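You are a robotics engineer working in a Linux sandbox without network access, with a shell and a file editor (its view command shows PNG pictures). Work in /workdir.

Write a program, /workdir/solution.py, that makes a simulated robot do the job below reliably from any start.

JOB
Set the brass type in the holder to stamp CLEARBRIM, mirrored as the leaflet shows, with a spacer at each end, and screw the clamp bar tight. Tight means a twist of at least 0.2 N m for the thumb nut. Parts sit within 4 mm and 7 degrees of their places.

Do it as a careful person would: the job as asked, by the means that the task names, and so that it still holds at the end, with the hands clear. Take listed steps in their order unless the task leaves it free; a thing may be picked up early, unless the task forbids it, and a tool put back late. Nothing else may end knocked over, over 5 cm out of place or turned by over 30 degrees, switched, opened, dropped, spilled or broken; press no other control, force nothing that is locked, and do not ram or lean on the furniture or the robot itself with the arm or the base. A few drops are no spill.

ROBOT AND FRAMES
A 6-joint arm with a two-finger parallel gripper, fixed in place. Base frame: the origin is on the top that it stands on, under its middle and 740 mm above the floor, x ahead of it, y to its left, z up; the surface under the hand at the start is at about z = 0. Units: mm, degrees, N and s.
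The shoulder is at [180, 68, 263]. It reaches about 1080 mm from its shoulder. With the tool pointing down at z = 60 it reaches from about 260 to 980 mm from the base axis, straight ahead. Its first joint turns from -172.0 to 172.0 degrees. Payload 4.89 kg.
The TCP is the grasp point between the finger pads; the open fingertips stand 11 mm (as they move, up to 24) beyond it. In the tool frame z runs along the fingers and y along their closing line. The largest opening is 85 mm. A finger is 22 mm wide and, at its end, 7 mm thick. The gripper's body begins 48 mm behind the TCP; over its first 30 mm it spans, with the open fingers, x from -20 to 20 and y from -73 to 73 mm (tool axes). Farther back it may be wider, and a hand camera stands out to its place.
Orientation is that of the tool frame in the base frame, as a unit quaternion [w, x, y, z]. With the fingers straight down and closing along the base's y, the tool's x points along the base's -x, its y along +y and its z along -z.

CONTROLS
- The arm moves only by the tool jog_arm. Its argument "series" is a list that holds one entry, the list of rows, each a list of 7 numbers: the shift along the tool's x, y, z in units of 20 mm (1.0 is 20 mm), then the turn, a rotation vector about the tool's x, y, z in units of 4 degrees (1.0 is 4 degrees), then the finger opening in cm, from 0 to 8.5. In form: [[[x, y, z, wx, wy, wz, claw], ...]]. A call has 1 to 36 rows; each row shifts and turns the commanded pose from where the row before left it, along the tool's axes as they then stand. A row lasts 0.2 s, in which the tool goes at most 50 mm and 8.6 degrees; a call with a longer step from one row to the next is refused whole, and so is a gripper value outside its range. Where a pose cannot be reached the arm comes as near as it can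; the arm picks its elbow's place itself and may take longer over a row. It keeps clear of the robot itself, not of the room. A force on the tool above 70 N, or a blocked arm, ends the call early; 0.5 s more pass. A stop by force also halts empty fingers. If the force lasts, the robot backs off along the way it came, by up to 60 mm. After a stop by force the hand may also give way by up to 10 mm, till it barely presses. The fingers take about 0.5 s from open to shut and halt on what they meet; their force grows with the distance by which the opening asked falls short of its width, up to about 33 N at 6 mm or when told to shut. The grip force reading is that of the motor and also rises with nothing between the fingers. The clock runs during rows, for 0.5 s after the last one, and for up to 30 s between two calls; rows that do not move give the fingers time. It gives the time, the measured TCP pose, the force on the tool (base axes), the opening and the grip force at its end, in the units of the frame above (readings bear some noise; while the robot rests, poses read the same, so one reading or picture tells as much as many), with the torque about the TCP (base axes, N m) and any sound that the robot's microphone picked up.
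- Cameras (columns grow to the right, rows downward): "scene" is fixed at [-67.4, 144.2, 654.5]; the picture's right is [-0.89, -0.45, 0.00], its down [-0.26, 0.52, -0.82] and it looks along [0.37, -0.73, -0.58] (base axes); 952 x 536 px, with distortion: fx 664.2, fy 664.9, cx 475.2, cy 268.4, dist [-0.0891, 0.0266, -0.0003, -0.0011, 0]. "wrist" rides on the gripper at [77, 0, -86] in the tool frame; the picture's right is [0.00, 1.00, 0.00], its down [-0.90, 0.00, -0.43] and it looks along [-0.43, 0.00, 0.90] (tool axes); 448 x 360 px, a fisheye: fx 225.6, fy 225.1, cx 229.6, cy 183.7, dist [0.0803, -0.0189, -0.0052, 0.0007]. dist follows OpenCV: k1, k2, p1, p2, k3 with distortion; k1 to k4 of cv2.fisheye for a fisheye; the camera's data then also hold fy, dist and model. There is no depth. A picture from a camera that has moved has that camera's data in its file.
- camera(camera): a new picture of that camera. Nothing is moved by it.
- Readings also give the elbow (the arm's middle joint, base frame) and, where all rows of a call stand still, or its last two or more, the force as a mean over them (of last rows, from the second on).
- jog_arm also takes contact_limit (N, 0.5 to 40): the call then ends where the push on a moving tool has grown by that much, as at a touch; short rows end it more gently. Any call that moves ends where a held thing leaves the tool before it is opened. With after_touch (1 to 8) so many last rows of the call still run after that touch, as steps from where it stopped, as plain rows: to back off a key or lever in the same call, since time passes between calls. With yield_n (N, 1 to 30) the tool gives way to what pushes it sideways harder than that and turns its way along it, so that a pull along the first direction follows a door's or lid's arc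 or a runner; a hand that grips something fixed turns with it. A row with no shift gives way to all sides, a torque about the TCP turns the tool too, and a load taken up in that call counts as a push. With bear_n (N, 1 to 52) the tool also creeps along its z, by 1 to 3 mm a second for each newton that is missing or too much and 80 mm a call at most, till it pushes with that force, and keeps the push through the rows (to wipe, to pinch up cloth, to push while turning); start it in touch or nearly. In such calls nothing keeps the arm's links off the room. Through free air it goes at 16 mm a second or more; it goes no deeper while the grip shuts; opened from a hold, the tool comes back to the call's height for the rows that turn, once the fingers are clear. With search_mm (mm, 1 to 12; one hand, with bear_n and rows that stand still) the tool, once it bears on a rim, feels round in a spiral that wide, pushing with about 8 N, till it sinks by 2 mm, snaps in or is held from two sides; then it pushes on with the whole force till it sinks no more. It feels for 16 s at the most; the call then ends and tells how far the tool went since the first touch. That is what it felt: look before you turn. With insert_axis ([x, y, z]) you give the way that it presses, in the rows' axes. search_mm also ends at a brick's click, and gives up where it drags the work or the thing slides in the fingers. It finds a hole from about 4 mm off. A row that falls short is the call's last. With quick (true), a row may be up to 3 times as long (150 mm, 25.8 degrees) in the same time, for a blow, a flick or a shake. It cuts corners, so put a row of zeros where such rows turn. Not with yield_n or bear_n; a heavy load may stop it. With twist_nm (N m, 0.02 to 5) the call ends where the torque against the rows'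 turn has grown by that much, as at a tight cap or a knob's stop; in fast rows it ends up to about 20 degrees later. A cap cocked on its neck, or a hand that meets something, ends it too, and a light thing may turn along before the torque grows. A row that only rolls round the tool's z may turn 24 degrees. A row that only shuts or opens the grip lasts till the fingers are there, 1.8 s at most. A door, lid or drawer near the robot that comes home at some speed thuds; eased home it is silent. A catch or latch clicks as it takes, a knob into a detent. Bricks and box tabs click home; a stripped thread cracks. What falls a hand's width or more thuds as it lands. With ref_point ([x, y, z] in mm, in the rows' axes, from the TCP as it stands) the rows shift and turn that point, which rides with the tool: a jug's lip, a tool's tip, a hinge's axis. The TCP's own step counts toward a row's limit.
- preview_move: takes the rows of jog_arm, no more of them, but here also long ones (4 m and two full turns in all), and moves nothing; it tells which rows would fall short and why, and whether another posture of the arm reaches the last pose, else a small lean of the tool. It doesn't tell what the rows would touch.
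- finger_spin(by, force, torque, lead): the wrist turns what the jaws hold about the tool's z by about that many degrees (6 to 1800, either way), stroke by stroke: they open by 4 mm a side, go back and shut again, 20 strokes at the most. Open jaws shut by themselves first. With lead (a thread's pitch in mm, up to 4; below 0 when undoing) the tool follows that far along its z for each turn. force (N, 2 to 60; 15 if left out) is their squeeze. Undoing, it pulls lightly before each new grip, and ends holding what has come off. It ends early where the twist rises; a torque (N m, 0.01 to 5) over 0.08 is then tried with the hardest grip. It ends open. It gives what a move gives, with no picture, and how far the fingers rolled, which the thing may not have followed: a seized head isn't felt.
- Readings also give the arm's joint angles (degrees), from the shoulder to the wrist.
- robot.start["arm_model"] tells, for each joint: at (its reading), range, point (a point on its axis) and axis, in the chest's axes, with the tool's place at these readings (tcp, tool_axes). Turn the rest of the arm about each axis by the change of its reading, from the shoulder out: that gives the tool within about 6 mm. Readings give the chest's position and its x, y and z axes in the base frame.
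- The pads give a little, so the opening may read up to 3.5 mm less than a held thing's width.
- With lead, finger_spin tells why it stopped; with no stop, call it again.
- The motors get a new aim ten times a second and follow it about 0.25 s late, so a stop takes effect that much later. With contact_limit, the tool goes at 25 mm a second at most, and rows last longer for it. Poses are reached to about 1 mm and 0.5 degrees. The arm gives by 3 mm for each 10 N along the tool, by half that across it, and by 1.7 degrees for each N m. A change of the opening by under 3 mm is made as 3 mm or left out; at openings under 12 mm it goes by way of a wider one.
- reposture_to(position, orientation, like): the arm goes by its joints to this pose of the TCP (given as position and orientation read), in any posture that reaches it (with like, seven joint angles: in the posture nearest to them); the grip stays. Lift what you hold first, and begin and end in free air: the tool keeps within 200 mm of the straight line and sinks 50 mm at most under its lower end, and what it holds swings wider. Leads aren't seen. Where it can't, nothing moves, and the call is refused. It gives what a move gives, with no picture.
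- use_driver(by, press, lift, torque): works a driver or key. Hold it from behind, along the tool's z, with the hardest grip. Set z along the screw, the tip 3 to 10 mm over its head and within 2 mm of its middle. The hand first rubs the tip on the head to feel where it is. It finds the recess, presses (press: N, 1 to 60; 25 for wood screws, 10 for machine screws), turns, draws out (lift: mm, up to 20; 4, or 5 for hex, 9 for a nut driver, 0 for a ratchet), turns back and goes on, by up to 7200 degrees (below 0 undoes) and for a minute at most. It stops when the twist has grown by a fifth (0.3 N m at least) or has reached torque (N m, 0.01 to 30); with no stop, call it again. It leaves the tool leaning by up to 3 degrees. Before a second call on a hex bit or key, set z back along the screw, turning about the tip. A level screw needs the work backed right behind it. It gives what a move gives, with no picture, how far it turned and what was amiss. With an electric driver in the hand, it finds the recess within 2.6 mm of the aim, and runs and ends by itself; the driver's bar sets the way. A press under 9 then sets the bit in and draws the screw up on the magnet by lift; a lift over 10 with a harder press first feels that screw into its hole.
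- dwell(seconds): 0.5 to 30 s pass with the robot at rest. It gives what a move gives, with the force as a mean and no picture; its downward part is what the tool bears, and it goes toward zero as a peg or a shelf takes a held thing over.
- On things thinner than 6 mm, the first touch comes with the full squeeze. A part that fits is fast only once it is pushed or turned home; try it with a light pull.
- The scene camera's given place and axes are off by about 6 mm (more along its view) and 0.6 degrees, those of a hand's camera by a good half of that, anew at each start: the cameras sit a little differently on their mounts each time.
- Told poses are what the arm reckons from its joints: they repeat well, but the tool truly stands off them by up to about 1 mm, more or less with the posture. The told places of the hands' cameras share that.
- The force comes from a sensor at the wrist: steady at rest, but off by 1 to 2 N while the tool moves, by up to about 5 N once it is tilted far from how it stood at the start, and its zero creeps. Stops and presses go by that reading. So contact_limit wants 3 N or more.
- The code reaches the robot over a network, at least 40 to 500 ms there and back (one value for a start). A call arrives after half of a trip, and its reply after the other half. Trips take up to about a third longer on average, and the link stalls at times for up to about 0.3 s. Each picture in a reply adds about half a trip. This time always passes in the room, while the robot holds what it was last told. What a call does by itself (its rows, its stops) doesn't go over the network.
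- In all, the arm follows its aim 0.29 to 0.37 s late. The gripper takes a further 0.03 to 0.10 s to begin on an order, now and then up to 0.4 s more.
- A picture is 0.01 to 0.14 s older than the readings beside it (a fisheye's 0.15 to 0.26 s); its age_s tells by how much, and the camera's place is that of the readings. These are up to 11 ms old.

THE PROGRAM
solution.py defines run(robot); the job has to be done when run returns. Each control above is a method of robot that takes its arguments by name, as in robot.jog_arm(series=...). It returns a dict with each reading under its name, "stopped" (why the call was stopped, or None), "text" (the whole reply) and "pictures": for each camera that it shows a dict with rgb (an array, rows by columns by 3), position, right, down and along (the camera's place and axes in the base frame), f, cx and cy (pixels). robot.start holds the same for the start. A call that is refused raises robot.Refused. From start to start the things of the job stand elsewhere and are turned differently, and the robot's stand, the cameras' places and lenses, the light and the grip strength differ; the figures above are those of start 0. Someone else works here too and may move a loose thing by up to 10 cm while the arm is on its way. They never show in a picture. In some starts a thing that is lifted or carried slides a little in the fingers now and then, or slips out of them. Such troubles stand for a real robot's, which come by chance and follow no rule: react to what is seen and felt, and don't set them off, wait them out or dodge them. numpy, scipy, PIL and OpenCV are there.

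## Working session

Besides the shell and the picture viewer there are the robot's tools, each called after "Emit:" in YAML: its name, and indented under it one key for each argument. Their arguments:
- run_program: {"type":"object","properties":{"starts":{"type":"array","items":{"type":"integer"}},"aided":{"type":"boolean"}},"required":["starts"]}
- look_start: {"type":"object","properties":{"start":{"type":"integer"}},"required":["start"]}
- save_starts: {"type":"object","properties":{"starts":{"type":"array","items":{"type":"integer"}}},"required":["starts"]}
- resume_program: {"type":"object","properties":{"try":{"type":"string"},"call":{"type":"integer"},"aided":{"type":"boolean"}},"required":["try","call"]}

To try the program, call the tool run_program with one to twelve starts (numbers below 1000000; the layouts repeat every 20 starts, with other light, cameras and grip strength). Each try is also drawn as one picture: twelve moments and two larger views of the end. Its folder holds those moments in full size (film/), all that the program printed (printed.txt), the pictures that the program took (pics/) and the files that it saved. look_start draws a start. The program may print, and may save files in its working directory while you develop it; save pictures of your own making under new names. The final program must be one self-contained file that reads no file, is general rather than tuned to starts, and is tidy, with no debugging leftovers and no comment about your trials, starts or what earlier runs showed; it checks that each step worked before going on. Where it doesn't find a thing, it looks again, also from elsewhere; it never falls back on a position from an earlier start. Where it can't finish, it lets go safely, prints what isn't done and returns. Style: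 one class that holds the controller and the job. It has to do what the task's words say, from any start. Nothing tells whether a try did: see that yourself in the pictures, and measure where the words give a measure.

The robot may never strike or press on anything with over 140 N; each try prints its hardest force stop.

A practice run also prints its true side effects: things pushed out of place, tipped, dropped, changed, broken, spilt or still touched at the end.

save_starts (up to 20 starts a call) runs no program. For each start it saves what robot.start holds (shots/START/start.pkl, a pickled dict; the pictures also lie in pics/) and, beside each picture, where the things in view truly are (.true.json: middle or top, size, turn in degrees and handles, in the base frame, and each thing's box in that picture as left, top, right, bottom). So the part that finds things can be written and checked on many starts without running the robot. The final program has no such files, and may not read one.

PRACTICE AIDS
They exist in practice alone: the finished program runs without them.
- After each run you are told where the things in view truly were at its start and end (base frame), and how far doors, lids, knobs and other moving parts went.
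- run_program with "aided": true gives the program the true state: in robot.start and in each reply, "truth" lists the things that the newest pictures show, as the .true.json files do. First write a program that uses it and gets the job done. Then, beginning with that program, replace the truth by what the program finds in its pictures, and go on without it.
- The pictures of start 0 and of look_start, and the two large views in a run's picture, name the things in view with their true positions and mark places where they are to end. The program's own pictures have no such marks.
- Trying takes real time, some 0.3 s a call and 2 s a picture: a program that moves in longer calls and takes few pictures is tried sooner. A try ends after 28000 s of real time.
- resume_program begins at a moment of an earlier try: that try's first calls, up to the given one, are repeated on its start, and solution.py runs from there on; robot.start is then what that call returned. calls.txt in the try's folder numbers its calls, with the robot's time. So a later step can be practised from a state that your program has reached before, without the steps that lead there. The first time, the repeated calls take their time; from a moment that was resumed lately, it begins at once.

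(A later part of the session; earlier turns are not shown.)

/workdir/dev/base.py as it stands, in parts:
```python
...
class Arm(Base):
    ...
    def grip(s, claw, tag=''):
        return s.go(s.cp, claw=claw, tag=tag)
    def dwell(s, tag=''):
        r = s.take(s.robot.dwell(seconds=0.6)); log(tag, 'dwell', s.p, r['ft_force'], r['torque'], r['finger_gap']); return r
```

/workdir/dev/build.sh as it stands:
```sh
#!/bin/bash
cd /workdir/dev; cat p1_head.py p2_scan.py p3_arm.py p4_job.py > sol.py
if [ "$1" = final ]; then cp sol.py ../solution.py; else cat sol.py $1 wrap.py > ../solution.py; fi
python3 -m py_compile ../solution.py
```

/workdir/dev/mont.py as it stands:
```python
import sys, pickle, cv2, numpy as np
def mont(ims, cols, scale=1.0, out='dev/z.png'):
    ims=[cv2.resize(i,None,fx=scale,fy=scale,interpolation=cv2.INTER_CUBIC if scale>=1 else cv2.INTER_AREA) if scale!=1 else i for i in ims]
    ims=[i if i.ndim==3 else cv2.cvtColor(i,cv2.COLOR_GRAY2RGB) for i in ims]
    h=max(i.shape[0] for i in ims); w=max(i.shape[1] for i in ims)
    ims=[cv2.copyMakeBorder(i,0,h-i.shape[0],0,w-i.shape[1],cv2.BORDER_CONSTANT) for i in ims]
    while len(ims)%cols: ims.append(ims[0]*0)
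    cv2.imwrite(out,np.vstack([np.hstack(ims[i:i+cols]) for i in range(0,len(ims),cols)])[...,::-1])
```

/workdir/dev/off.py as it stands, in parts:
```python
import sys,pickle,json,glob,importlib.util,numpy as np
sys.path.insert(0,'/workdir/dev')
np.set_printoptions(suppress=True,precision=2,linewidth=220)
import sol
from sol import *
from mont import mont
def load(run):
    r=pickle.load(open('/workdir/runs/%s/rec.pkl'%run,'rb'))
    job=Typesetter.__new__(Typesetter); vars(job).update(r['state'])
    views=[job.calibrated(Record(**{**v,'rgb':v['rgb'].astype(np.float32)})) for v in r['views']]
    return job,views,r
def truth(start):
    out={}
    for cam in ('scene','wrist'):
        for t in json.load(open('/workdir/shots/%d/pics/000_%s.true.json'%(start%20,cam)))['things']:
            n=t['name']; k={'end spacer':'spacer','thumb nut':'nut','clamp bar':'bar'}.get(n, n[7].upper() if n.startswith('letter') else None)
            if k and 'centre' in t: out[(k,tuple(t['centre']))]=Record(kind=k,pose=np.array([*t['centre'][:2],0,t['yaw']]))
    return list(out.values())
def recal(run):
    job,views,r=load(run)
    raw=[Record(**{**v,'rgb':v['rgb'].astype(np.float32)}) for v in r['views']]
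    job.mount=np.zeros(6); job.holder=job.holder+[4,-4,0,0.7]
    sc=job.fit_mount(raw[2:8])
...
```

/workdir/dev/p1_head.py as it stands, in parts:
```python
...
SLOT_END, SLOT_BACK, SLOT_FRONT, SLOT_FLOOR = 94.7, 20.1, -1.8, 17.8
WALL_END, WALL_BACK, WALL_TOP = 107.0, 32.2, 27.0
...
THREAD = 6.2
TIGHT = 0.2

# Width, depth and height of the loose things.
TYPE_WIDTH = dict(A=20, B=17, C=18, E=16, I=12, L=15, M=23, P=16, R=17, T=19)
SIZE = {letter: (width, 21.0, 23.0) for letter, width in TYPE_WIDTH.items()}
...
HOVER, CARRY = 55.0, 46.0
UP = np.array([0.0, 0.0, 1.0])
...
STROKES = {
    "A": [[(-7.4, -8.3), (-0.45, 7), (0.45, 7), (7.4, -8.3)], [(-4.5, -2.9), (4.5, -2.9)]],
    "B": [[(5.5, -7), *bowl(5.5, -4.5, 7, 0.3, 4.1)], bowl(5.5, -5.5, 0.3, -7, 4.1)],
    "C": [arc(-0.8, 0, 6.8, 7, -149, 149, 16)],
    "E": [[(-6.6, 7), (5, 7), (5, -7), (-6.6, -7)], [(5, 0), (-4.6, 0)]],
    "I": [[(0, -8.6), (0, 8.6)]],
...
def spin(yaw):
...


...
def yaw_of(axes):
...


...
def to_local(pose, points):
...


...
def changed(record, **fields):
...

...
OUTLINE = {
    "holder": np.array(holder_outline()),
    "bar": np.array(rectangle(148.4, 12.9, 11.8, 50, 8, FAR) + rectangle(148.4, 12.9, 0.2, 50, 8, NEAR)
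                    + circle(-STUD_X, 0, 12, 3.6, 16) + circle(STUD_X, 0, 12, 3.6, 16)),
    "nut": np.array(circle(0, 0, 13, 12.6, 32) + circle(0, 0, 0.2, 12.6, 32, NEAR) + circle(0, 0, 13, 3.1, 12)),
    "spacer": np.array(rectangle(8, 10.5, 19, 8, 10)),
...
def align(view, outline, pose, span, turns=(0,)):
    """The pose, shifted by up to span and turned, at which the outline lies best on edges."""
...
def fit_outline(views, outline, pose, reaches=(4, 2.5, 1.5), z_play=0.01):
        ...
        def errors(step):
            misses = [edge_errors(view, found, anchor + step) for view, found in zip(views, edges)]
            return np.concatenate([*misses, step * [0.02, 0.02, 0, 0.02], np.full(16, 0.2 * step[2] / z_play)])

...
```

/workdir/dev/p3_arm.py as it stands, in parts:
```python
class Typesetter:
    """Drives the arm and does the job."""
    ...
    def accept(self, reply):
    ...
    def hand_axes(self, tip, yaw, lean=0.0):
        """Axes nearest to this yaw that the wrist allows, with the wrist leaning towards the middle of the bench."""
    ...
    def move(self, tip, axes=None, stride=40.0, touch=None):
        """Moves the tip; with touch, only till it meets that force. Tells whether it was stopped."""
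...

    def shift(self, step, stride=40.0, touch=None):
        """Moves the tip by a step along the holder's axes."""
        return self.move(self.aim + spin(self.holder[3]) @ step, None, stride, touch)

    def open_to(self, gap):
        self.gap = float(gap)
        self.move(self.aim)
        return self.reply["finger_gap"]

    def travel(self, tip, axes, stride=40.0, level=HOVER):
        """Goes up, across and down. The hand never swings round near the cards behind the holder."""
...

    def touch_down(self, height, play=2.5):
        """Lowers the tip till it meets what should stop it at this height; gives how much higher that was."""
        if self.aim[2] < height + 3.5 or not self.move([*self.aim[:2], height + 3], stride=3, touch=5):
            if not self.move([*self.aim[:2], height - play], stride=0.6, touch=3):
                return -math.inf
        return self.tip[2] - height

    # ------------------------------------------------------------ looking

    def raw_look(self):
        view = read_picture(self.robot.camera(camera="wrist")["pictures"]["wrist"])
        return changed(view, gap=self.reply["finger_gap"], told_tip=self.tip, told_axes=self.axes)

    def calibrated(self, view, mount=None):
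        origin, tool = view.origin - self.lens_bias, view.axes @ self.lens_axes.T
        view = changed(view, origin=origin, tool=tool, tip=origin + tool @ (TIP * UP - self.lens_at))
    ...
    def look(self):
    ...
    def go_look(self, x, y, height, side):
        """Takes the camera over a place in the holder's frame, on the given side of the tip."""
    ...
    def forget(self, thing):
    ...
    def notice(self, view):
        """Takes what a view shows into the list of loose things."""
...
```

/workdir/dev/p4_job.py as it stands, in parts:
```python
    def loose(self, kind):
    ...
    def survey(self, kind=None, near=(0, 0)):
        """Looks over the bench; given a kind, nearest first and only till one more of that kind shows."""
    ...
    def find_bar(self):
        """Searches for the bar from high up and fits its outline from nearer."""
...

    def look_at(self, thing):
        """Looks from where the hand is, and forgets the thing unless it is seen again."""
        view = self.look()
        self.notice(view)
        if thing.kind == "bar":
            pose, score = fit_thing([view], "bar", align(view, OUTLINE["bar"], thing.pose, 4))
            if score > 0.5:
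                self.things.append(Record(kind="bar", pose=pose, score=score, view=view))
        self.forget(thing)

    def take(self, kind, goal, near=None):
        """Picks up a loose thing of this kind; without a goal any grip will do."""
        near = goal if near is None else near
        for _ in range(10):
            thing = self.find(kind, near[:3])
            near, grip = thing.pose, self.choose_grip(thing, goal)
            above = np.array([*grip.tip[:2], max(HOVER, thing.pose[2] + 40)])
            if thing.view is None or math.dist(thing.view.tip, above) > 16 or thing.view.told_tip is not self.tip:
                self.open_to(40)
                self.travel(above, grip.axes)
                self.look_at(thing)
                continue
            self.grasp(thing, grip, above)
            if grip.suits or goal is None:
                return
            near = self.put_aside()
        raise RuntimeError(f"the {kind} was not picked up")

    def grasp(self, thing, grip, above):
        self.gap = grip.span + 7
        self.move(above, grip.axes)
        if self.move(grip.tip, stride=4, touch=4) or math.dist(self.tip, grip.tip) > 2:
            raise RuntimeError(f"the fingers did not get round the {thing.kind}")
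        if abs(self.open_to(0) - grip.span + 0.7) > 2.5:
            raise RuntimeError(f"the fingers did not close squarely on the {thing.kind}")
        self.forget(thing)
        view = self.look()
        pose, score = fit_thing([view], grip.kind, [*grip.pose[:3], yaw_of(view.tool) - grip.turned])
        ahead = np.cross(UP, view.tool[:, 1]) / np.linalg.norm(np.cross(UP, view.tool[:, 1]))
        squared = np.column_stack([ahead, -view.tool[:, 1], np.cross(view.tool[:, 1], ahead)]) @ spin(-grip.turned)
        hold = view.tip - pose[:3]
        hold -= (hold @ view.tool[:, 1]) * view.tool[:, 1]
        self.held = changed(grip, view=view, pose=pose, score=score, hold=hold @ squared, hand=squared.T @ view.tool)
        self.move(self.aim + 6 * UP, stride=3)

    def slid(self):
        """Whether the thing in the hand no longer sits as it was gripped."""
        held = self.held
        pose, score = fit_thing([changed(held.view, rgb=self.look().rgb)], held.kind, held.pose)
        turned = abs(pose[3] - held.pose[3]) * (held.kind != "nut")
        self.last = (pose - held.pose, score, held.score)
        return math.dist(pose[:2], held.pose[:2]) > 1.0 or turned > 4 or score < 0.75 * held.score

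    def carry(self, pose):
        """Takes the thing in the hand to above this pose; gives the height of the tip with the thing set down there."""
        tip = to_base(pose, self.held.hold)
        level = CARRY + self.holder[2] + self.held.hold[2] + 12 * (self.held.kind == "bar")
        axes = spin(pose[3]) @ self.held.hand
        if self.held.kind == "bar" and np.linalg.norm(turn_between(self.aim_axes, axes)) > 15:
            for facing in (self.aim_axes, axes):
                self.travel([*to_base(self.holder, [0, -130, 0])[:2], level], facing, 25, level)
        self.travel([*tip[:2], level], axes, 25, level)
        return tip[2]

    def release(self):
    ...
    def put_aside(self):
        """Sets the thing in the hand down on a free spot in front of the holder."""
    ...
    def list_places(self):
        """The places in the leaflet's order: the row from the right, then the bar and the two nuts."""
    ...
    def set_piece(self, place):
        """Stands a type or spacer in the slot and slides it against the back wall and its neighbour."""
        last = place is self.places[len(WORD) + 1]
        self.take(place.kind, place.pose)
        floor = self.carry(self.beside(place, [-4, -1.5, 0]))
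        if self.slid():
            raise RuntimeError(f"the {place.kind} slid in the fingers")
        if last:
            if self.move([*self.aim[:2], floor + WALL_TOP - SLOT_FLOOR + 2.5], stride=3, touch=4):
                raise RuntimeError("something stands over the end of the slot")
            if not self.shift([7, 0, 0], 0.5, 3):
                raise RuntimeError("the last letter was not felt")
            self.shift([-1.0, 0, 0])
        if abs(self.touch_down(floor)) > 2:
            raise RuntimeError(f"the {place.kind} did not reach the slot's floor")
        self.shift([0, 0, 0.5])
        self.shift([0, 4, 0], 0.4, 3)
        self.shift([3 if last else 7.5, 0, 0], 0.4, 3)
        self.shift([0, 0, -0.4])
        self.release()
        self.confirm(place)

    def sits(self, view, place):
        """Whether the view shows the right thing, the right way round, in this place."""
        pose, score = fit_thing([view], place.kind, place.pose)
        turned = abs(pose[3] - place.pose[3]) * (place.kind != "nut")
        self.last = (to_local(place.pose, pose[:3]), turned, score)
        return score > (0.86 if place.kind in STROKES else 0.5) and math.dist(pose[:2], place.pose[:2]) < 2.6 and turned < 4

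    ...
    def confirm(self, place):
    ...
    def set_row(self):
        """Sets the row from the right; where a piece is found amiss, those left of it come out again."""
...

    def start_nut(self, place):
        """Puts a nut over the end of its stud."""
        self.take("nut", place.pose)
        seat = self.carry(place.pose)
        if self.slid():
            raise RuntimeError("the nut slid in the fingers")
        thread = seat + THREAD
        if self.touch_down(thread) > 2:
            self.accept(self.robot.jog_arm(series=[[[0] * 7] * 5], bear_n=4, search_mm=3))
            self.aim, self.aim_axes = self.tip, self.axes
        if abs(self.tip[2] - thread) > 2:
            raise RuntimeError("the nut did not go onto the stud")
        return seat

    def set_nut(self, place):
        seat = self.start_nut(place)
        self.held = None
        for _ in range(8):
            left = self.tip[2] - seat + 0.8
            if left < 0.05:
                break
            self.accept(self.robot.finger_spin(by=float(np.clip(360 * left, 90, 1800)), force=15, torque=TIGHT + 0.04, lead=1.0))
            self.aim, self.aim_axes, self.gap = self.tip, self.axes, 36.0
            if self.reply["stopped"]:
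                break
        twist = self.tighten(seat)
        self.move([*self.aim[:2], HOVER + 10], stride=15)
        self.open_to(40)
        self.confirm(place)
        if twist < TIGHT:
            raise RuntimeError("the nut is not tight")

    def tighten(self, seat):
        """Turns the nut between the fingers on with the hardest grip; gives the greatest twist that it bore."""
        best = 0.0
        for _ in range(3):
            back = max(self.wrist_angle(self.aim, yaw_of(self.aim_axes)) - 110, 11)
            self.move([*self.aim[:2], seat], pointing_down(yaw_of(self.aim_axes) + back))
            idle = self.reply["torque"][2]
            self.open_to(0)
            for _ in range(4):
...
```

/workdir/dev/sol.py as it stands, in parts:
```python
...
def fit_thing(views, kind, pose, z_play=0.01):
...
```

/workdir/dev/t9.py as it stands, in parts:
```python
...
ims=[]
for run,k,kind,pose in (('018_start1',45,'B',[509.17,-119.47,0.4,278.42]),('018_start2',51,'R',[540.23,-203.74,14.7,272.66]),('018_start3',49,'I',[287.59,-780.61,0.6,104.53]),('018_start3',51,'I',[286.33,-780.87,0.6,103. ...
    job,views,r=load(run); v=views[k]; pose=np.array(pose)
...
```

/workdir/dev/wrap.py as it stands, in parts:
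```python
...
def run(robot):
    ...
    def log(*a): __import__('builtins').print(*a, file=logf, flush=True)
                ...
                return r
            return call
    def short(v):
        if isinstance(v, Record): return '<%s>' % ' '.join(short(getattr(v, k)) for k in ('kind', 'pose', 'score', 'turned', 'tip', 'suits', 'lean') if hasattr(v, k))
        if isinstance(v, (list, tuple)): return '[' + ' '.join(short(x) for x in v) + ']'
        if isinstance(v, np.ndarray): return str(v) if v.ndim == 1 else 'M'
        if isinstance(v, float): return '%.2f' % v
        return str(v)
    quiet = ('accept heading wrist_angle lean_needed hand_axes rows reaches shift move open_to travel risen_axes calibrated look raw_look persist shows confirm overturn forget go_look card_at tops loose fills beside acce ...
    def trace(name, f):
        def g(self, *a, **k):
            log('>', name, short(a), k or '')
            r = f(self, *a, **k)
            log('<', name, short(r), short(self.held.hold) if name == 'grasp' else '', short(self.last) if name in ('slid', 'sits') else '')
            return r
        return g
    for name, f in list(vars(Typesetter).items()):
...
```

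```bash
cd /workdir/dev && python3 - <<'E'
import re
def sub(f, a, b):
    s=open(f).read(); assert s.count(a)==1,(f,a,s.count(a)); open(f,'w').write(s.replace(a,b))
def between(f, a, b, new):
    s=open(f).read(); i=s.index(a); j=s.index(b,i) if b else len(s); open(f,'w').write(s[:i]+new+s[j:])
sub('p1_head.py',"step * [0.02, 0.02, 0, 0.02]","step * [0.15, 0.15, 0, 0.05]")
between('p3_arm.py','    def shift(','    def open_to(','''    def ahead(self, step):
        """The aim shifted along the holder's axes."""
        return self.aim + spin(self.holder[3]) @ step

    def feel(self, tip):
        """Creeps towards a tip and tells whether something is in the way; a stop counts when it comes twice at one place."""
        for _ in range(6):
            before = self.tip
            if not self.move(tip, stride=0.5, touch=3):
                return False
            if math.dist(before, self.tip) < 0.8:
                break
        return True

    def lower_to(self, height):
        """Goes straight down; tells whether something is in the way."""
        tip = [*self.aim[:2], height]
        return self.move(tip, stride=3, touch=5) and self.feel(tip)

''')
between('p3_arm.py','    def touch_down(','    # ------------------------------------------------------------ looking','''    def touch_down(self, height, play=2.5):
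        """Lowers the tip till it meets what should stop it at this height; gives how much higher that was."""
        early = self.aim[2] > height + 3.5 and self.lower_to(height + 3)
        return self.tip[2] - height if early or self.feel([*self.aim[:2], height - play]) else -math.inf

''')
between('p4_job.py','    def look_at(','    def take(','''    def look_at(self, thing):
        """Looks from where the hand is, and forgets the thing unless it is seen again, be it dimly in the hand's shade."""
        view = self.look()
        self.notice(view)
        self.forget(thing)
        if not any(math.dist(other.pose[:2], thing.pose[:2]) < 11 for other in self.loose(thing.kind)):
            guess = thing.pose if thing.kind in STROKES else align(view, OUTLINE[thing.kind], thing.pose, 4)
            pose, score = fit_thing([view], thing.kind, guess)
            if score > (0.7 if thing.kind in STROKES else 0.55) and math.dist(pose[:2], thing.pose[:2]) < 5:
                self.things.append(Record(kind=thing.kind, pose=pose, score=score, view=view))

''')
sub('p4_job.py',"if self.move(grip.tip, stride=4, touch=4) or math.dist(self.tip, grip.tip) > 2:","if self.lower_to(grip.tip[2]) or math.dist(self.tip, grip.tip) > 2:")
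between('p4_job.py','        turned = abs(pose[3] - held.pose[3])','    def carry(','''        turned = abs(pose[3] - held.pose[3]) * (held.kind != "nut")
        self.last = (pose - held.pose, score, held.score)
        return abs((pose[:3] - held.pose[:3]) @ held.view.tool[:, 0]) > 1.0 or turned > 4 or score < 0.6 * held.score

''')
between('p4_job.py','        if last:\n','    def sits(','''        if last:
            if self.lower_to(floor + WALL_TOP - SLOT_FLOOR + 2.5):
                raise RuntimeError("something stands over the end of the slot")
            if not self.feel(self.ahead([7, 0, 0])):
                raise RuntimeError("the last letter was not felt")
            self.move(self.ahead([-1.0, 0, 0]))
        if abs(self.touch_down(floor)) > 2:
            raise RuntimeError(f"the {place.kind} did not reach the slot's floor")
        self.move(self.ahead([0, 0, 0.6]))
        self.feel(self.ahead([0, 5, 0]))
        self.move(self.ahead([0, -0.6, 0]))
        self.feel(self.ahead([3 if last else 8, 0, 0]))
        self.move(self.ahead([-0.1, 0.4, -0.5]))
        self.release()
        self.confirm(place)

''')
between('p4_job.py','    def start_nut(',None,'''    def start_nut(self, place):
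        """Puts a nut over the end of its stud and lets go of it."""
        self.take("nut", place.pose)
        thread = self.carry(place.pose) + THREAD
        if self.slid():
            raise RuntimeError("the nut slid in the fingers")
        if self.touch_down(thread) > 2:
            self.accept(self.robot.jog_arm(series=[[[0] * 7] * 5], bear_n=4, search_mm=3))
            self.aim, self.aim_axes = self.tip, self.axes
        if abs(self.tip[2] - thread) > 2:
            raise RuntimeError("the nut did not go onto the stud")
        self.held = None
        self.open_to(36)

    def twist(self, degrees, torque, lead):
        """Turns what stands between the fingers; tells whether the wrist felt that torque."""
        reply = self.accept(self.robot.finger_spin(by=degrees, force=15, torque=torque, lead=lead))
        self.aim, self.aim_axes, self.gap = self.tip, self.axes, 36.0
        return "torque asked" in (reply["stopped"] or "")

    def nut_height(self, place):
        """Feels how far the nut on this stud stands above its seat, and leaves the open fingers round it."""
        self.travel([*place.pose[:2], HOVER + 10], self.hand_axes(place.pose, place.pose[3] + 180))
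        self.open_to(14)
        top = place.pose[2] + SIZE["nut"][2]
        higher = self.touch_down(top + THREAD, THREAD + 2.5) + THREAD
        self.move(self.aim + 4 * UP)
        self.open_to(38)
        if not -2 < higher < THREAD + 2 or self.lower_to(place.pose[2] + higher + 4.5):
            raise RuntimeError("the nut is not on its stud")
        return higher

    def screw_down(self, place):
        """Runs a started nut down its stud till it lies on the bar and bears more than the twist asked for."""
        tight = False
        for spare in (0.05, 0.05, 0.05, 0.05, 0.04, 0.03, 0.02, 0.02, 0.0):
            higher = self.nut_height(place)
            if tight and higher < 1.2:
                break
            tight = self.twist(900.0, TIGHT + spare, 1.0)
        else:
            raise RuntimeError("the nut is not tight")
        self.twist(60.0, TIGHT + 0.1, 1.0)
        self.move([*self.aim[:2], HOVER + 10], stride=15)
        self.confirm(place)

    # ------------------------------------------------------------ mishaps

    def let_go(self):
        """Sets down what the hand holds and gets the hand free."""
        if self.held and self.accept(self.robot.dwell(seconds=0.6))["finger_gap"] > 8:
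            self.put_aside()
        if self.held:
            self.lost, self.held = Record(kind=self.held.kind, place=self.tip), None
        if self.gap < 25:
            self.open_to(max(self.reply["finger_gap"] + 6, 25))
        self.move([*self.aim[:2], max(self.aim[2], HOVER)], stride=10)

    def recover(self):
        """Frees the hand and looks for what it has lost."""
        self.let_go()
        if self.lost:
            lost, self.lost = self.lost, None
            self.find_bar() if lost.kind == "bar" else self.survey(lost.kind, to_local(self.holder, lost.place))

    def persist(self, step, *arguments):
        """Does a step, and after a mishap recovers and does it again."""
        trouble = None
        for _ in range(TRIES):
            try:
                if trouble:
                    self.recover()
                return step(*arguments)
            except (RuntimeError, self.robot.Refused) as error:
                trouble = error
                print(f"Mishap: {error}")
        raise RuntimeError(str(trouble))

    def work(self):
        self.persist(self.find_holder)
        self.persist(self.calibrate)
        self.list_places()
        self.persist(self.survey)
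        self.persist(self.find_bar)
        self.set_row()
        self.persist(self.set_bar, self.places[-3])
        for place in self.places[-2:]:
            self.persist(self.start_nut, place)
            self.persist(self.screw_down, place)
        self.go_look(0, -40, 150, -90)
        view = self.look()
        for place in self.places:
            self.sits(view, place)


def run(robot):
    Typesetter(robot).work()
''')
sub('p1_head.py','TIGHT = 0.2\n','TIGHT = 0.2\nTRIES = 3\n')
sub('wrap.py',"quiet = ('accept ","quiet = ('ahead accept ")
E
./build.sh; cd /workdir; python3 - <<'E'
import sys; sys.path.insert(0,'dev')
from off import *
import re
for run in ('018_start0','018_start1','018_start3','018_start5'):
    job,views,r=load(run); L=open('runs/%s/log.txt'%run).read().split('\n')
    out=[]
    for i,l in enumerate(L):
        if l.startswith('> grasp'):
            m=re.findall(r'<(\w+) \[([^\]]*)\] (\d+) ',l)[0]; kind=m[0]; pose=np.array(m[1].split(),float); turned=int(m[2]); gv=None
        elif 'view' in l and l.startswith('   #') and 'preview' not in l:
            k=int(l.split()[-1])
            if L[i-1].startswith('> slid') and kind in ('spacer','nut','bar'):
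                v=views[gv]; p0,s0=fit_thing([v],kind,[*pose[:3],yaw_of(v.tool)-turned]); p1,s1=fit_thing([changed(v,rgb=views[k].rgb)],kind,p0)
                out.append('%s %.2f %.2f y%.1f s%.2f/%.2f'%(kind[0],(p1-p0)[:3]@v.tool[:,0],(p1-p0)[:3]@v.tool[:,1],(p1-p0)[3],s1,s0))
            elif 'gv' in dir() and gv is None: gv=k
    print(run,' | '.join(out[:12]))
E
```

```text
018_start0 s 0.18 0.07 y-0.3 s1.00/0.95 | s 0.09 0.19 y-1.8 s1.00/1.00 | s -0.10 0.16 y0.8 s0.90/1.00 | s 0.01 0.14 y0.5 s0.90/1.00 | b 0.20 -0.11 y0.1 s0.84/0.84 | n -0.03 0.07 y-37.3 s0.80/0.67 | n -0.06 0.26 y-39.0 s0.76/0.58 | n 0.04 0.02 y-37.5 s0.75/0.71 | n 0.06 -0.00 y-44.6 s0.76/0.76 | n -0.00 0.04 y-38.3 s0.76/0.76 | n 0.01 0.04 y-41.7 s0.76/0.73 | n -0.03 0.06 y-33.1 s0.80/0.78
018_start1 s -0.13 -0.03 y0.4 s0.95/0.85 | s -0.01 0.12 y0.3 s0.95/1.00 | s -0.19 0.06 y0.1 s1.00/0.95 | b 0.18 0.02 y0.0 s0.91/0.78 | n -0.04 -0.13 y-43.3 s0.80/0.59 | n 0.07 0.06 y-40.5 s0.81/0.73 | n 0.04 -0.00 y-41.2 s0.79/0.76 | n 0.03 -0.05 y-40.3 s0.75/0.78 | n 0.03 -0.06 y-40.9 s0.80/0.73 | n 0.02 -0.03 y-41.6 s0.78/0.77 | n 0.02 0.01 y-43.7 s0.86/0.77
018_start3 s -0.56 0.15 y-1.1 s0.95/0.65 | s 0.28 -0.07 y-0.7 s0.95/1.00 | s 0.03 -0.01 y0.2 s0.95/1.00 | b 0.18 0.01 y0.0 s0.92/0.97 | n 0.09 0.03 y-44.2 s0.80/0.72 | n -0.16 0.21 y-45.2 s0.72/0.41 | n 0.09 -0.08 y-43.9 s0.72/0.72 | n 0.09 -0.05 y-46.6 s0.72/0.73 | n 0.07 -0.03 y-42.5 s0.72/0.77 | n -0.00 -0.03 y-36.8 s0.76/0.78
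018_start5 s 0.01 -0.05 y-1.3 s0.95/0.85 | s -0.06 -0.08 y-0.1 s1.00/1.00 | s 1.25 -0.33 y-1.0 s0.55/1.00 | s 0.09 -0.20 y0.1 s0.85/1.00 | s 0.07 -0.23 y-0.2 s0.70/1.00 | s 0.04 -0.26 y-0.3 s0.90/1.00 | s 0.18 -0.10 y0.2 s0.95/1.00 | s 0.04 -0.01 y0.1 s0.95/1.00
```

```bash
cd /workdir/dev && sed -i 's/held.view.tool\[:, 0\]) > 1.0 or/held.view.tool[:, 0]) > 1.5 or/' p4_job.py && ./build.sh
```

```text
(no output)
```

Emit:
run_program:
  starts: [7,9,10,11,12,13]

```text
start 7: the program ran to its end; ended at 632 s after 434 calls; force stops 0; side effects: none; picture: runs/020_start7/film.png
truly, at the start (base frame, mm): end spacer middle [289.0, -242.0, 10.0], turned -169.0 degrees; letter c type middle [183.0, -670.0, 12.0], turned -23.0 degrees; letter l type middle [258.0, -343.0, 12.0], turned 24.0 degrees; letter e type middle [282.0, -293.0, 12.0], turned -5.0 degrees; letter a type middle [369.0, -399.0, 12.0], turned -177.0 degrees; letter r type middle [356.0, -496.0, 12.0], turned -134.0 degrees; letter b type middle [218.0, -607.0, 12.0], turned 179.0 degrees; letter r type middle [368.0, -704.0, 12.0], turned -82.0 degrees; letter i type middle [178.0, -420.0, 12.0], turned 98.0 degrees; letter m type middle [206.0, -543.0, 12.0], turned -63.0 degrees; end spacer middle [417.0, -823.0, 10.0], turned -166.0 degrees; clamp bar middle [88.0, -556.0, 6.0], turned -72.0 degrees; thumb nut middle [203.0, -830.0, 7.0], turned -3.0 degrees; thumb nut middle [154.0, -233.0, 7.0], turned -83.0 degrees; leaflet middle [525.0, -374.0, 133.0], turned -86.0 degrees; letter p type middle [185.0, -463.0, 12.0], turned -94.0 degrees
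truly, at the end (base frame, mm): end spacer middle [290.0, -466.0, 28.0], turned -90.0 degrees; letter c type middle [290.0, -620.0, 30.0], turned -90.0 degrees; letter l type middle [290.0, -603.0, 30.0], turned -90.0 degrees; letter e type middle [290.0, -588.0, 30.0], turned -90.0 degrees; letter a type middle [290.0, -570.0, 30.0], turned -90.0 degrees; letter r type middle [290.0, -552.0, 30.0], turned -90.0 degrees; letter b type middle [290.0, -534.0, 30.0], turned -90.0 degrees; letter r type middle [290.0, -517.0, 30.0], turned -90.0 degrees; letter i type middle [290.0, -503.0, 30.0], turned 90.0 degrees; letter m type middle [290.0, -485.0, 30.0], turned -90.0 degrees; end spacer middle [290.0, -637.0, 28.0], turned 90.0 degrees; clamp bar middle [262.0, -551.0, 33.0], turned -88.0 degrees; thumb nut middle [203.0, -830.0, 7.0], turned -3.0 degrees; thumb nut middle [154.0, -233.0, 7.0], turned -83.0 degrees; letter p type middle [185.0, -463.0, 12.0], turned -94.0 degrees; leaflet middle [525.0, -374.0, 133.0], turned -86.0 degrees
Mishap: the bar did not go over the studs
Mishap: the bar slipped in the fingers
Mishap: the bar cannot be gripped where it lies
self.places[-3])
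    ~~~~~~~~~~~~^^^^^^^^^^^^^^^^^^^^^^^^^^^^^^^
  File "solution.py", line 1180, in persist
    raise RuntimeError(str(trouble))
RuntimeError: the bar cannot be gripped where it lies

start 9: the program ran to its end; ended at 1154 s after 534 calls; force stops 0; side effects: none; picture: runs/020_start9/film.png
truly, at the start (base frame, mm): end spacer middle [821.0, -294.0, 10.0], turned -34.0 degrees; letter c type middle [373.0, -43.0, 12.0], turned 71.0 degrees; letter l type middle [683.0, 9.0, 12.0], turned 159.0 degrees; letter e type middle [739.0, -190.0, 12.0], turned 155.0 degrees; letter a type middle [663.0, -285.0, 12.0], turned -150.0 degrees; letter r type middle [451.0, -123.0, 12.0], turned 16.0 degrees; letter b type middle [583.0, -102.0, 12.0], turned 11.0 degrees; letter r type middle [414.0, -261.0, 12.0], turned -141.0 degrees; letter i type middle [647.0, -30.0, 12.0], turned 167.0 degrees; letter m type middle [545.0, -53.0, 12.0], turned 16.0 degrees; end spacer middle [311.0, -218.0, 10.0], turned 62.0 degrees; clamp bar middle [435.0, 33.0, 6.0], turned -8.0 degrees; thumb nut middle [583.0, -240.0, 7.0], turned 119.0 degrees; thumb nut middle [804.0, -89.0, 7.0], turned 42.0 degrees; letter t type middle [325.0, -145.0, 12.0], turned -180.0 degrees; letter p type middle [637.0, -85.0, 12.0], turned 176.0 degrees
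truly, at the end (base frame, mm): end spacer middle [634.0, -190.0, 28.0], turned 0.0 degrees; letter c type middle [480.0, -190.0, 30.0], turned 180.0 degrees; letter l type middle [497.0, -190.0, 30.0], turned 180.0 degrees; letter e type middle [512.0, -190.0, 30.0], turned 180.0 degrees; letter a type middle [530.0, -190.0, 30.0], turned 180.0 degrees; letter r type middle [549.0, -190.0, 30.0], turned 180.0 degrees; letter b type middle [566.0, -190.0, 30.0], turned 180.0 degrees; letter r type middle [583.0, -190.0, 30.0], turned 180.0 degrees; letter i type middle [598.0, -190.0, 30.0], turned -180.0 degrees; letter m type middle [615.0, -190.0, 30.0], turned 180.0 degrees; end spacer middle [463.0, -190.0, 28.0], turned 180.0 degrees; clamp bar middle [550.0, -166.0, 20.0], turned 0.0 degrees; thumb nut middle [421.0, -166.0, 32.0], turned 165.0 degrees; thumb nut middle [679.0, -166.0, 32.0], turned 117.0 degrees; letter p type middle [637.0, -85.0, 12.0], turned 176.0 degrees; letter t type middle [325.0, -145.0, 12.0], turned -180.0 degrees

start 10: the program ran to its end; ended at 1414 s after 664 calls; force stops 0; side effects: none; picture: runs/020_start10/film.png
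truly, at the start (base frame, mm): end spacer middle [881.0, -94.0, 10.0], turned -159.0 degrees; letter c type middle [464.0, -83.0, 12.0], turned -81.0 degrees; letter l type middle [837.0, -99.0, 12.0], turned -94.0 degrees; letter e type middle [897.0, -144.0, 12.0], turned 38.0 degrees; letter a type middle [785.0, -231.0, 12.0], turned -155.0 degrees; letter r type middle [520.0, -104.0, 12.0], turned 116.0 degrees; letter b type middle [642.0, -40.0, 12.0], turned 177.0 degrees; letter r type middle [432.0, -268.0, 12.0], turned 93.0 degrees; letter i type middle [773.0, -109.0, 12.0], turned 152.0 degrees; letter m type middle [567.0, -96.0, 12.0], turned -147.0 degrees; end spacer middle [322.0, -90.0, 10.0], turned -94.0 degrees; clamp bar middle [596.0, 74.0, 6.0], turned -163.0 degrees; thumb nut middle [336.0, -49.0, 7.0], turned -158.0 degrees; thumb nut middle [594.0, -258.0, 7.0], turned -2.0 degrees; letter p type middle [687.0, -85.0, 12.0], turned 176.0 degrees; letter t type middle [375.0, -145.0, 12.0], turned -180.0 degrees
truly, at the end (base frame, mm): end spacer middle [684.0, -190.0, 28.0], turned 180.0 degrees; letter c type middle [530.0, -190.0, 30.0], turned -180.0 degrees; letter l type middle [547.0, -190.0, 30.0], turned -180.0 degrees; letter e type middle [562.0, -190.0, 30.0], turned -180.0 degrees; letter a type middle [580.0, -190.0, 30.0], turned 180.0 degrees; letter r type middle [599.0, -190.0, 30.0], turned 180.0 degrees; letter b type middle [616.0, -190.0, 30.0], turned 180.0 degrees; letter r type middle [633.0, -190.0, 30.0], turned 180.0 degrees; letter i type middle [647.0, -190.0, 30.0], turned 180.0 degrees; letter m type middle [665.0, -190.0, 30.0], turned 180.0 degrees; end spacer middle [513.0, -190.0, 28.0],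 turned -180.0 degrees; clamp bar middle [600.0, -166.0, 20.0], turned -180.0 degrees; thumb nut middle [729.0, -166.0, 32.0], turned 178.0 degrees; thumb nut middle [471.0, -166.0, 32.0], turned 89.0 degrees; letter p type middle [687.0, -85.0, 12.0], turned 176.0 degrees; leaflet middle [750.0, -434.0, 133.0], turned -167.0 degrees
Mishap: the L slid in the fingers
Mishap: the B slipped in the fingers
Mishap: the nut slid in the fingers

start 11: the program ran to its end; ended at 103 s after 103 calls; force stops 0; side effects: none; picture: runs/020_start11/film.png
truly, at the start (base frame, mm): end spacer middle [868.0, -315.0, 10.0], turned 175.0 degrees; letter c type middle [341.0, -140.0, 12.0], turned 77.0 degrees; letter l type middle [709.0, -51.0, 12.0], turned 10.0 degrees; letter e type middle [800.0, -276.0, 12.0], turned -170.0 degrees; letter a type middle [668.0, -309.0, 12.0], turned -74.0 degrees; letter r type middle [514.0, -139.0, 12.0], turned -47.0 degrees; letter b type middle [461.0, -171.0, 12.0], turned -167.0 degrees; letter r type middle [379.0, -316.0, 12.0], turned 150.0 degrees; letter i type middle [754.0, -84.0, 12.0], turned 146.0 degrees; letter m type middle [531.0, -91.0, 12.0], turned -146.0 degrees; end spacer middle [228.0, -47.0, 10.0], turned -50.0 degrees; clamp bar middle [500.0, -10.0, 6.0], turned -10.0 degrees; thumb nut middle [505.0, -287.0, 7.0], turned 125.0 degrees; thumb nut middle [699.0, -147.0, 7.0], turned -172.0 degrees; letter t type middle [325.0, -195.0, 12.0], turned -180.0 degrees; letter p type middle [637.0, -135.0, 12.0], turned 176.0 degrees
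truly, at the end (base frame, mm): end spacer middle [868.0, -315.0, 10.0], turned 175.0 degrees; letter c type middle [341.0, -140.0, 12.0], turned 77.0 degrees; letter l type middle [709.0, -51.0, 12.0], turned 10.0 degrees; letter e type middle [800.0, -276.0, 12.0], turned -170.0 degrees; letter a type middle [668.0, -309.0, 12.0], turned -74.0 degrees; letter r type middle [514.0, -139.0, 12.0], turned -47.0 degrees; letter b type middle [461.0, -171.0, 12.0], turned -167.0 degrees; letter r type middle [379.0, -316.0, 12.0], turned 150.0 degrees; letter i type middle [754.0, -84.0, 12.0], turned 146.0 degrees; letter m type middle [531.0, -91.0, 12.0], turned -146.0 degrees; end spacer middle [228.0, -47.0, 10.0], turned -50.0 degrees; clamp bar middle [500.0, -10.0, 6.0], turned -10.0 degrees; thumb nut middle [505.0, -287.0, 7.0], turned 125.0 degrees; thumb nut middle [699.0, -147.0, 7.0], turned -172.0 degrees; letter p type middle [637.0, -135.0, 12.0], turned 176.0 degrees; letter t type middle [325.0, -195.0, 12.0], turned -180.0 degrees
Mishap: the spacer cannot be gripped where it lies
Mishap: the spacer cannot be gripped where it lies
Mishap: the spacer cannot be gripped where it lies
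elf.set_piece, place)
    ~~~~~~~~~~~~^^^^^^^^^^^^^^^^^^^^^^^
  File "solution.py", line 1180, in persist
    raise RuntimeError(str(trouble))
RuntimeError: the spacer cannot be gripped where it lies

start 12: the program ran to its end; ended at 461 s after 323 calls; force stops 0; side effects: none; picture: runs/020_start12/film.png
truly, at the start (base frame, mm): end spacer middle [850.0, -411.0, 10.0], turned -162.0 degrees; letter c type middle [360.0, -192.0, 12.0], turned 152.0 degrees; letter l type middle [678.0, -117.0, 12.0], turned -171.0 degrees; letter e type middle [656.0, -363.0, 12.0], turned 107.0 degrees; letter a type middle [759.0, -377.0, 12.0], turned 35.0 degrees; letter r type middle [470.0, -165.0, 12.0], turned 90.0 degrees; letter b type middle [562.0, -217.0, 12.0], turned 154.0 degrees; letter r type middle [448.0, -398.0, 12.0], turned -134.0 degrees; letter i type middle [805.0, -335.0, 12.0], turned 109.0 degrees; letter m type middle [475.0, -223.0, 12.0], turned 155.0 degrees; end spacer middle [319.0, -391.0, 10.0], turned -158.0 degrees; clamp bar middle [461.0, -75.0, 6.0], turned 11.0 degrees; thumb nut middle [540.0, -376.0, 7.0], turned 141.0 degrees; thumb nut middle [896.0, -249.0, 7.0], turned -78.0 degrees; proof card middle [320.0, -509.0, 72.0], turned -180.0 degrees; letter t type middle [325.0, -245.0, 12.0], turned -180.0 degrees
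truly, at the end (base frame, mm): end spacer middle [850.0, -411.0, 10.0], turned -162.0 degrees; letter c type middle [480.0, -290.0, 30.0], turned -180.0 degrees; letter l type middle [497.0, -290.0, 30.0], turned -180.0 degrees; letter e type middle [578.0, -338.0, 12.0], turned 95.0 degrees; letter a type middle [759.0, -377.0, 12.0], turned 35.0 degrees; letter r type middle [470.0, -165.0, 12.0], turned 90.0 degrees; letter b type middle [562.0, -217.0, 12.0], turned 154.0 degrees; letter r type middle [448.0, -398.0, 12.0], turned -134.0 degrees; letter i type middle [805.0, -335.0, 12.0], turned 109.0 degrees; end spacer middle [463.0, -290.0, 28.0], turned 0.0 degrees; clamp bar middle [461.0, -75.0, 6.0], turned 11.0 degrees; thumb nut middle [540.0, -376.0, 7.0], turned 141.0 degrees; thumb nut middle [896.0, -249.0, 7.0], turned -78.0 degrees
Mishap: the L slid in the fingers
Mishap: the E slipped in the fingers
Mishap: no loose E was found
Mishap: no loose E was found
row
    self.persist(self.set_piece, place)
    ~~~~~~~~~~~~^^^^^^^^^^^^^^^^^^^^^^^
  File "solution.py", line 1180, in persist
    raise RuntimeError(str(trouble))
RuntimeError: no loose E was found

start 13: the program ran to its end; ended at 487 s after 328 calls; force stops 0; side effects: none; picture: runs/020_start13/film.png
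truly, at the start (base frame, mm): end spacer middle [818.0, -368.0, 10.0], turned -46.0 degrees; letter c type middle [270.0, -312.0, 12.0], turned -80.0 degrees; letter l type middle [705.0, -267.0, 12.0], turned 12.0 degrees; letter e type middle [747.0, -334.0, 12.0], turned 7.0 degrees; letter a type middle [583.0, -453.0, 12.0], turned 8.0 degrees; letter r type middle [322.0, -151.0, 12.0], turned -5.0 degrees; letter b type middle [547.0, -210.0, 12.0], turned 98.0 degrees; letter r type middle [231.0, -204.0, 12.0], turned -52.0 degrees; letter i type middle [701.0, -176.0, 12.0], turned 76.0 degrees; letter m type middle [511.0, -155.0, 12.0], turned 100.0 degrees; end spacer middle [162.0, -327.0, 10.0], turned 170.0 degrees; clamp bar middle [370.0, -59.0, 6.0], turned 159.0 degrees; thumb nut middle [317.0, -391.0, 7.0], turned -4.0 degrees; thumb nut middle [476.0, -395.0, 7.0], turned 70.0 degrees; letter p type middle [587.0, -185.0, 12.0], turned 176.0 degrees; letter t type middle [275.0, -245.0, 12.0], turned -180.0 degrees
truly, at the end (base frame, mm): end spacer middle [818.0, -368.0, 10.0], turned -46.0 degrees; letter c type middle [430.0, -290.0, 30.0], turned -180.0 degrees; letter l type middle [447.0, -290.0, 30.0], turned -180.0 degrees; letter a type middle [583.0, -453.0, 12.0], turned 8.0 degrees; letter i type middle [701.0, -176.0, 12.0], turned 76.0 degrees; letter m type middle [511.0, -155.0, 12.0], turned 100.0 degrees; end spacer middle [413.0, -290.0, 28.0], turned 0.0 degrees; clamp bar middle [370.0, -59.0, 6.0], turned 159.0 degrees; thumb nut middle [317.0, -391.0, 7.0], turned -4.0 degrees; thumb nut middle [476.0, -395.0, 7.0], turned 70.0 degrees; letter p type middle [587.0, -185.0, 12.0], turned 176.0 degrees
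Mishap: no loose A was found
Mishap: no loose A was found
Mishap: no loose A was found
row
    self.persist(self.set_piece, place)
    ~~~~~~~~~~~~^^^^^^^^^^^^^^^^^^^^^^^
  File "solution.py", line 1180, in persist
    raise RuntimeError(str(trouble))
RuntimeError: no loose A was found
```

```bash
cd /workdir/runs && grep -A16 -m1 "> choose_grip" 020_start11/log.txt | cut -c1-200; grep "^holder" 020_start11/log.txt; echo; grep -B3 -A50 -m1 "> set_bar" 020_start7/log.txt | cut -c1-190; python3 -c "
import pickle; s=pickle.load(open('/workdir/shots/11/start.pkl','rb')); print(s['arm_model'], s['chest position'])"
```

```text
> choose_grip [<spacer [227.24 -46.75   0.2  308.64] 1.00> [ 463.25 -240.15   18.    180.03]] 
   #66 preview would fall short: row 3, 4, 5 (row 3: the arm would meet the
   #67 preview would fall short: row 3, 4, 5 (row 3: the arm would meet the
   #68 preview would fall short: row 3, 4, 5 (row 3: the arm would meet the
   #69 preview would fall short: row 3, 4, 5 (row 3: the arm would meet the
   #70 preview would fall short: row 3, 4, 5 (row 3: the arm would meet the
   #71 preview would fall short: row 3, 4, 5 (row 3: the arm would meet the
   #72 preview would fall short: row 4, 5 (row 4: the arm would meet the ro
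   #73 preview would fall short: row 4, 5 (row 4: the arm would meet the ro
   #74 preview would fall short: row 4, 5 (row 4: the arm would meet the ro
   #75 preview would fall short: row 4, 5 (row 4: the arm would meet the ro
   #76 preview would fall short: row 4, 5 (row 4: the arm would meet the ro
   #77 preview would fall short: row 4, 5 (row 4: the arm would meet the ro
!! Mishap: the spacer cannot be gripped where it lies
> recover [] 
> let_go [] 
   #78 jog_arm t=99 [492.0, -38.0, 174.9] F [0.1, 0.7, 0.4] Tz -0.01 gap 40.3  
holder [ 549.94 -230.5     0.2   180.03] mount [-0.08 -2.46  0.18  0.43  0.02 -0.03] bias [-0.1  -1.96 -0.03] at [ 76.81  -0.07 -84.87] cpu 27.400795499

> sits [<[ 348.29 -550.48  100.37]> <spacer [ 290.81 -465.82   18.1   269.98]>] 
< sits True  [[-0.22 -0.51  0.  ] 0.00 0.97]
< set_row None  
> set_bar [<bar [ 266.17 -550.11   14.3   269.98]>] 
> take [bar [ 266.17 -550.11   14.3   269.98]] 
> find [bar [ 266.17 -550.11   14.3 ]] 
< find <bar [  87.98 -556.78    0.3   107.62] 0.99>  
> choose_grip [<bar [  87.98 -556.78    0.3   107.62] 0.99> [ 266.17 -550.11   14.3   269.98]] 
   #381 preview every row is in reach
< choose_grip <bar [  87.98 -556.78    0.3   287.62] 180 [  79.5 -530.1    7.3] True 0>  
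   #382 jog_arm t=560 [348.0, -550.6, 124.3] F [-1.3, 0.0, -0.1] Tz -0.01 gap 39.9  
   #383 jog_arm t=562 [310.9, -550.3, 79.4] F [-0.8, -0.6, -0.1] Tz 0.01 gap 39.9  
   #384 jog_arm t=564 [79.2, -529.9, 79.2] F [0.0, -0.7, -0.8] Tz -0.02 gap 39.9  
> look_at [<bar [  87.98 -556.78    0.3   107.62] 0.99>] 
   #385 view 62
< look_at None  
> find [bar [  87.98 -556.78    0.3 ]] 
< find <bar [  87.96 -556.36    0.3   107.63] 0.88>  
> choose_grip [<bar [  87.96 -556.36    0.3   107.63] 0.88> [ 266.17 -550.11   14.3   269.98]] 
   #386 preview every row is in reach
< choose_grip <bar [  87.96 -556.36    0.3   287.63] 180 [  79.48 -529.68    7.3 ] True 0>  
> grasp [<bar [  87.96 -556.36    0.3   107.63] 0.88> <bar [  87.96 -556.36    0.3   287.63] 180 [  79.48 -529.68    7.3 ] True 0> [  79.48 -529.68   55.  ]] 
   #387 jog_arm t=567 [79.6, -529.9, 79.0] F [0.1, -1.0, -0.5] Tz -0.01 gap 33.3  
> lower_to [7.30] 
   #388 jog_arm{'contact_limit': 5} t=571 [80.1, -529.4, 31.3] F [-0.9, 0.0, -0.6] Tz 0.01 gap 33.3  
< lower_to False  
   #389 jog_arm t=572 [80.1, -529.4, 31.4] F [-1.0, 0.9, 2.4] Tz -0.02 gap 26.1  
   #390 view 63
   #391 jog_arm t=573 [80.2, -528.9, 36.4] F [-0.8, 0.4, -4.0] Tz -0.02 gap 26.1  
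< grasp None [-27.84   0.     7.03] 
< take None  
> carry [[ 266.17 -550.11   14.3   269.98]] 
   #392 jog_arm t=575 [79.9, -529.0, 88.6] F [-0.6, -0.6, -3.6] Tz -0.02 gap 26.1  
   #393 jog_arm t=576 [151.7, -550.0, 89.4] F [-0.9, -0.7, -3.3] Tz -0.01 gap 26.1  
   #394 jog_arm t=577 [151.2, -550.5, 89.8] F [-1.4, 0.1, -3.4] Tz -0.01 gap 26.1  
   #395 jog_arm t=579 [266.6, -521.7, 88.5] F [-1.1, -0.2, -2.4] Tz -0.01 gap 26.1  
< carry 21.33  
> slid [] 
   #396 view 64
< slid False  [[-0.09 -0.2   0.    0.12] 0.72 0.74]
> touch_down [44.10 2] 
> lower_to [47.10] 
   #397 jog_arm{'contact_limit': 5} t=582 [266.4, -522.1, 71.4] F [-0.6, -0.2, -2.2] Tz 0.0 gap 26.1  
< lower_to False  
> feel [[266.36 -522.00 42.10]] 
   #398 jog_arm{'contact_limit': 3} t=583 [266.3, -521.8, 70.5] F [-0.8, -0.4, -2.6] Tz 0.0 gap 26.1 stopped in row 6: the force on the tool changed by as much as was aske {'stopped in row 6
   #399 jog_arm{'contact_limit': 3} t=585 [266.3, -521.9, 70.7] F [-0.5, -0.5, -3.2] Tz -0.01 gap 26.1 stopped in row 4: the force on the tool changed by as much as was aske {'stopped in row
< feel True  
< touch_down 2.60  
!! Mishap: the bar did not go over the studs
> recover [] 
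> let_go [] 
   #400 dwell{'seconds': 0.6} t=586 [266.3, -522.0, 70.7] F [-0.3, -0.3, -3.0] Tz -0.01 gap 26.1  
> put_aside [] 
{'at': [-45.95, -9.65, 0.0, 113.1, 103.45, 90.08, -45.98], 'range': [[-170.0, 170.0], [-95.0, 112.0], [0.0, 0.0], [2.0, 164.0], [-66.0, 273.0], [-170.0, 170.0], [-175.0, 175.0]], 'point': [[60.0, 0.0, 0.0], [159.2, 96.0, 0.0], [159.2, 96.0, 0.0], [15.5, 56.1, 419.0], [280.6, -217.9, 327.8], [371.8, -129.6, 327.8], [441.3, -201.6, 227.8]], 'axis': [[0.0, 0.0, 1.0], [0.7187, 0.6953, 0.0], [0.0, 0.0, 0.0], [0.7187, 0.6953, 0.0], [-0.7187, -0.6953, 0.0], [-0.6953, 0.7187, -0.0001], [-0.0009, -0.001, -1.0]], 'slides': [False, False, False, False, False, False, False], 'tcp': [441.2, -201.7, 85.8], 'tool_axes': [[-1.0, -0.0006, 0.0009], [-0.0006, 1.0, -0.001], [-0.0009, -0.001, -1.0]]} [0.1, 0.2, 263.1]
```

```bash
cd /workdir/runs && grep -A40 -m1 "#400 dwell" 020_start7/log.txt | cut -c1-220; cd ..; python3 - <<'E'
import sys; sys.path.insert(0,'dev')
from off import *
job,views,r=load('020_start7')
mont([v.rgb.astype(np.uint8) for v in views[62:68]],3)
E
```

```text
   #400 dwell{'seconds': 0.6} t=586 [266.3, -522.0, 70.7] F [-0.3, -0.3, -3.0] Tz -0.01 gap 26.1  
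> put_aside [] 
> carry [[ 121.19 -510.05    0.3   269.98]] 
   #401 jog_arm t=587 [266.3, -522.0, 89.1] F [-0.6, -0.6, -4.4] Tz -0.03 gap 26.1  
   #402 jog_arm t=590 [121.2, -482.2, 88.8] F [-0.7, 0.2, -4.0] Tz -0.01 gap 26.1  
< carry 7.33  
> touch_down [7.33 5] 
> lower_to [10.33] 
   #403 jog_arm{'contact_limit': 5} t=594 [121.2, -481.8, 33.9] F [-0.7, -0.6, -2.9] Tz 0.01 gap 26.1  
< lower_to False  
> feel [[121.22 -482.11 2.33]] 
   #404 jog_arm{'contact_limit': 3} t=596 [121.2, -482.1, 31.4] F [-1.0, -0.9, -3.9] Tz 0.01 gap 26.1 stopped in row 9: the force on the tool changed by as much as was aske {'stopped in row 9': "the force on the tool cha
   #405 jog_arm{'contact_limit': 3} t=598 [121.2, -482.2, 31.4] F [-1.1, -0.9, -4.3] Tz 0.0 gap 26.1 stopped in row 5: the force on the tool changed by as much as was aske {'stopped in row 5': "the force on the tool chan
< feel True  
< touch_down 0.07  
> release [] 
   #406 jog_arm t=599 [121.2, -482.2, 31.4] F [-1.3, -0.6, -1.8] Tz 0.0 gap 31.5  
   #407 jog_arm t=601 [121.1, -482.1, 78.9] F [-0.9, -0.7, -1.1] Tz -0.02 gap 31.5  
   #408 jog_arm t=602 [121.1, -482.0, 78.7] F [-0.9, -0.5, -1.1] Tz -0.02 gap 40.5  
< release None  
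< put_aside [ 121.19 -510.05    0.3   269.98]  
   #409 jog_arm t=603 [121.1, -482.1, 78.7] F [-1.0, -0.4, -1.4] Tz -0.02 gap 40.5  
< let_go None  
< recover None  
> set_bar [<bar [ 266.17 -550.11   14.3   269.98]>] 
> take [bar [ 266.17 -550.11   14.3   269.98]] 
> find [bar [ 266.17 -550.11   14.3 ]] 
< find <bar [ 121.19 -510.05    0.3   269.98]>  
> choose_grip [<bar [ 121.19 -510.05    0.3   269.98]> [ 266.17 -550.11   14.3   269.98]] 
   #410 preview every row is in reach
< choose_grip <bar [ 121.19 -510.05    0.3   269.98] 180 [ 121.2  -482.05    7.3 ] True 0>  
   #411 jog_arm t=604 [121.1, -482.1, 78.7] F [-0.7, -1.0, -1.1] Tz -0.02 gap 40.5  
   #412 jog_arm t=605 [121.1, -482.0, 78.7] F [-0.7, 0.0, -1.6] Tz -0.02 gap 40.5  
> look_at [<bar [ 121.19 -510.05    0.3   269.98]>] 
   #413 view 65
< look_at None  
> find [bar [ 121.19 -510.05    0.3 ]] 
< find <bar [ 120.79 -510.29    0.3   269.43] 0.88>  
> choose_grip [<bar [ 120.79 -510.29    0.3   269.43] 0.88> [ 266.17 -550.11   14.3   269.98]] 
   #414 preview every row is in reach
< choose_grip <bar [ 120.79 -510.29    0.3   269.43] 180 [ 121.07 -482.29    7.3 ] True 0>  
```

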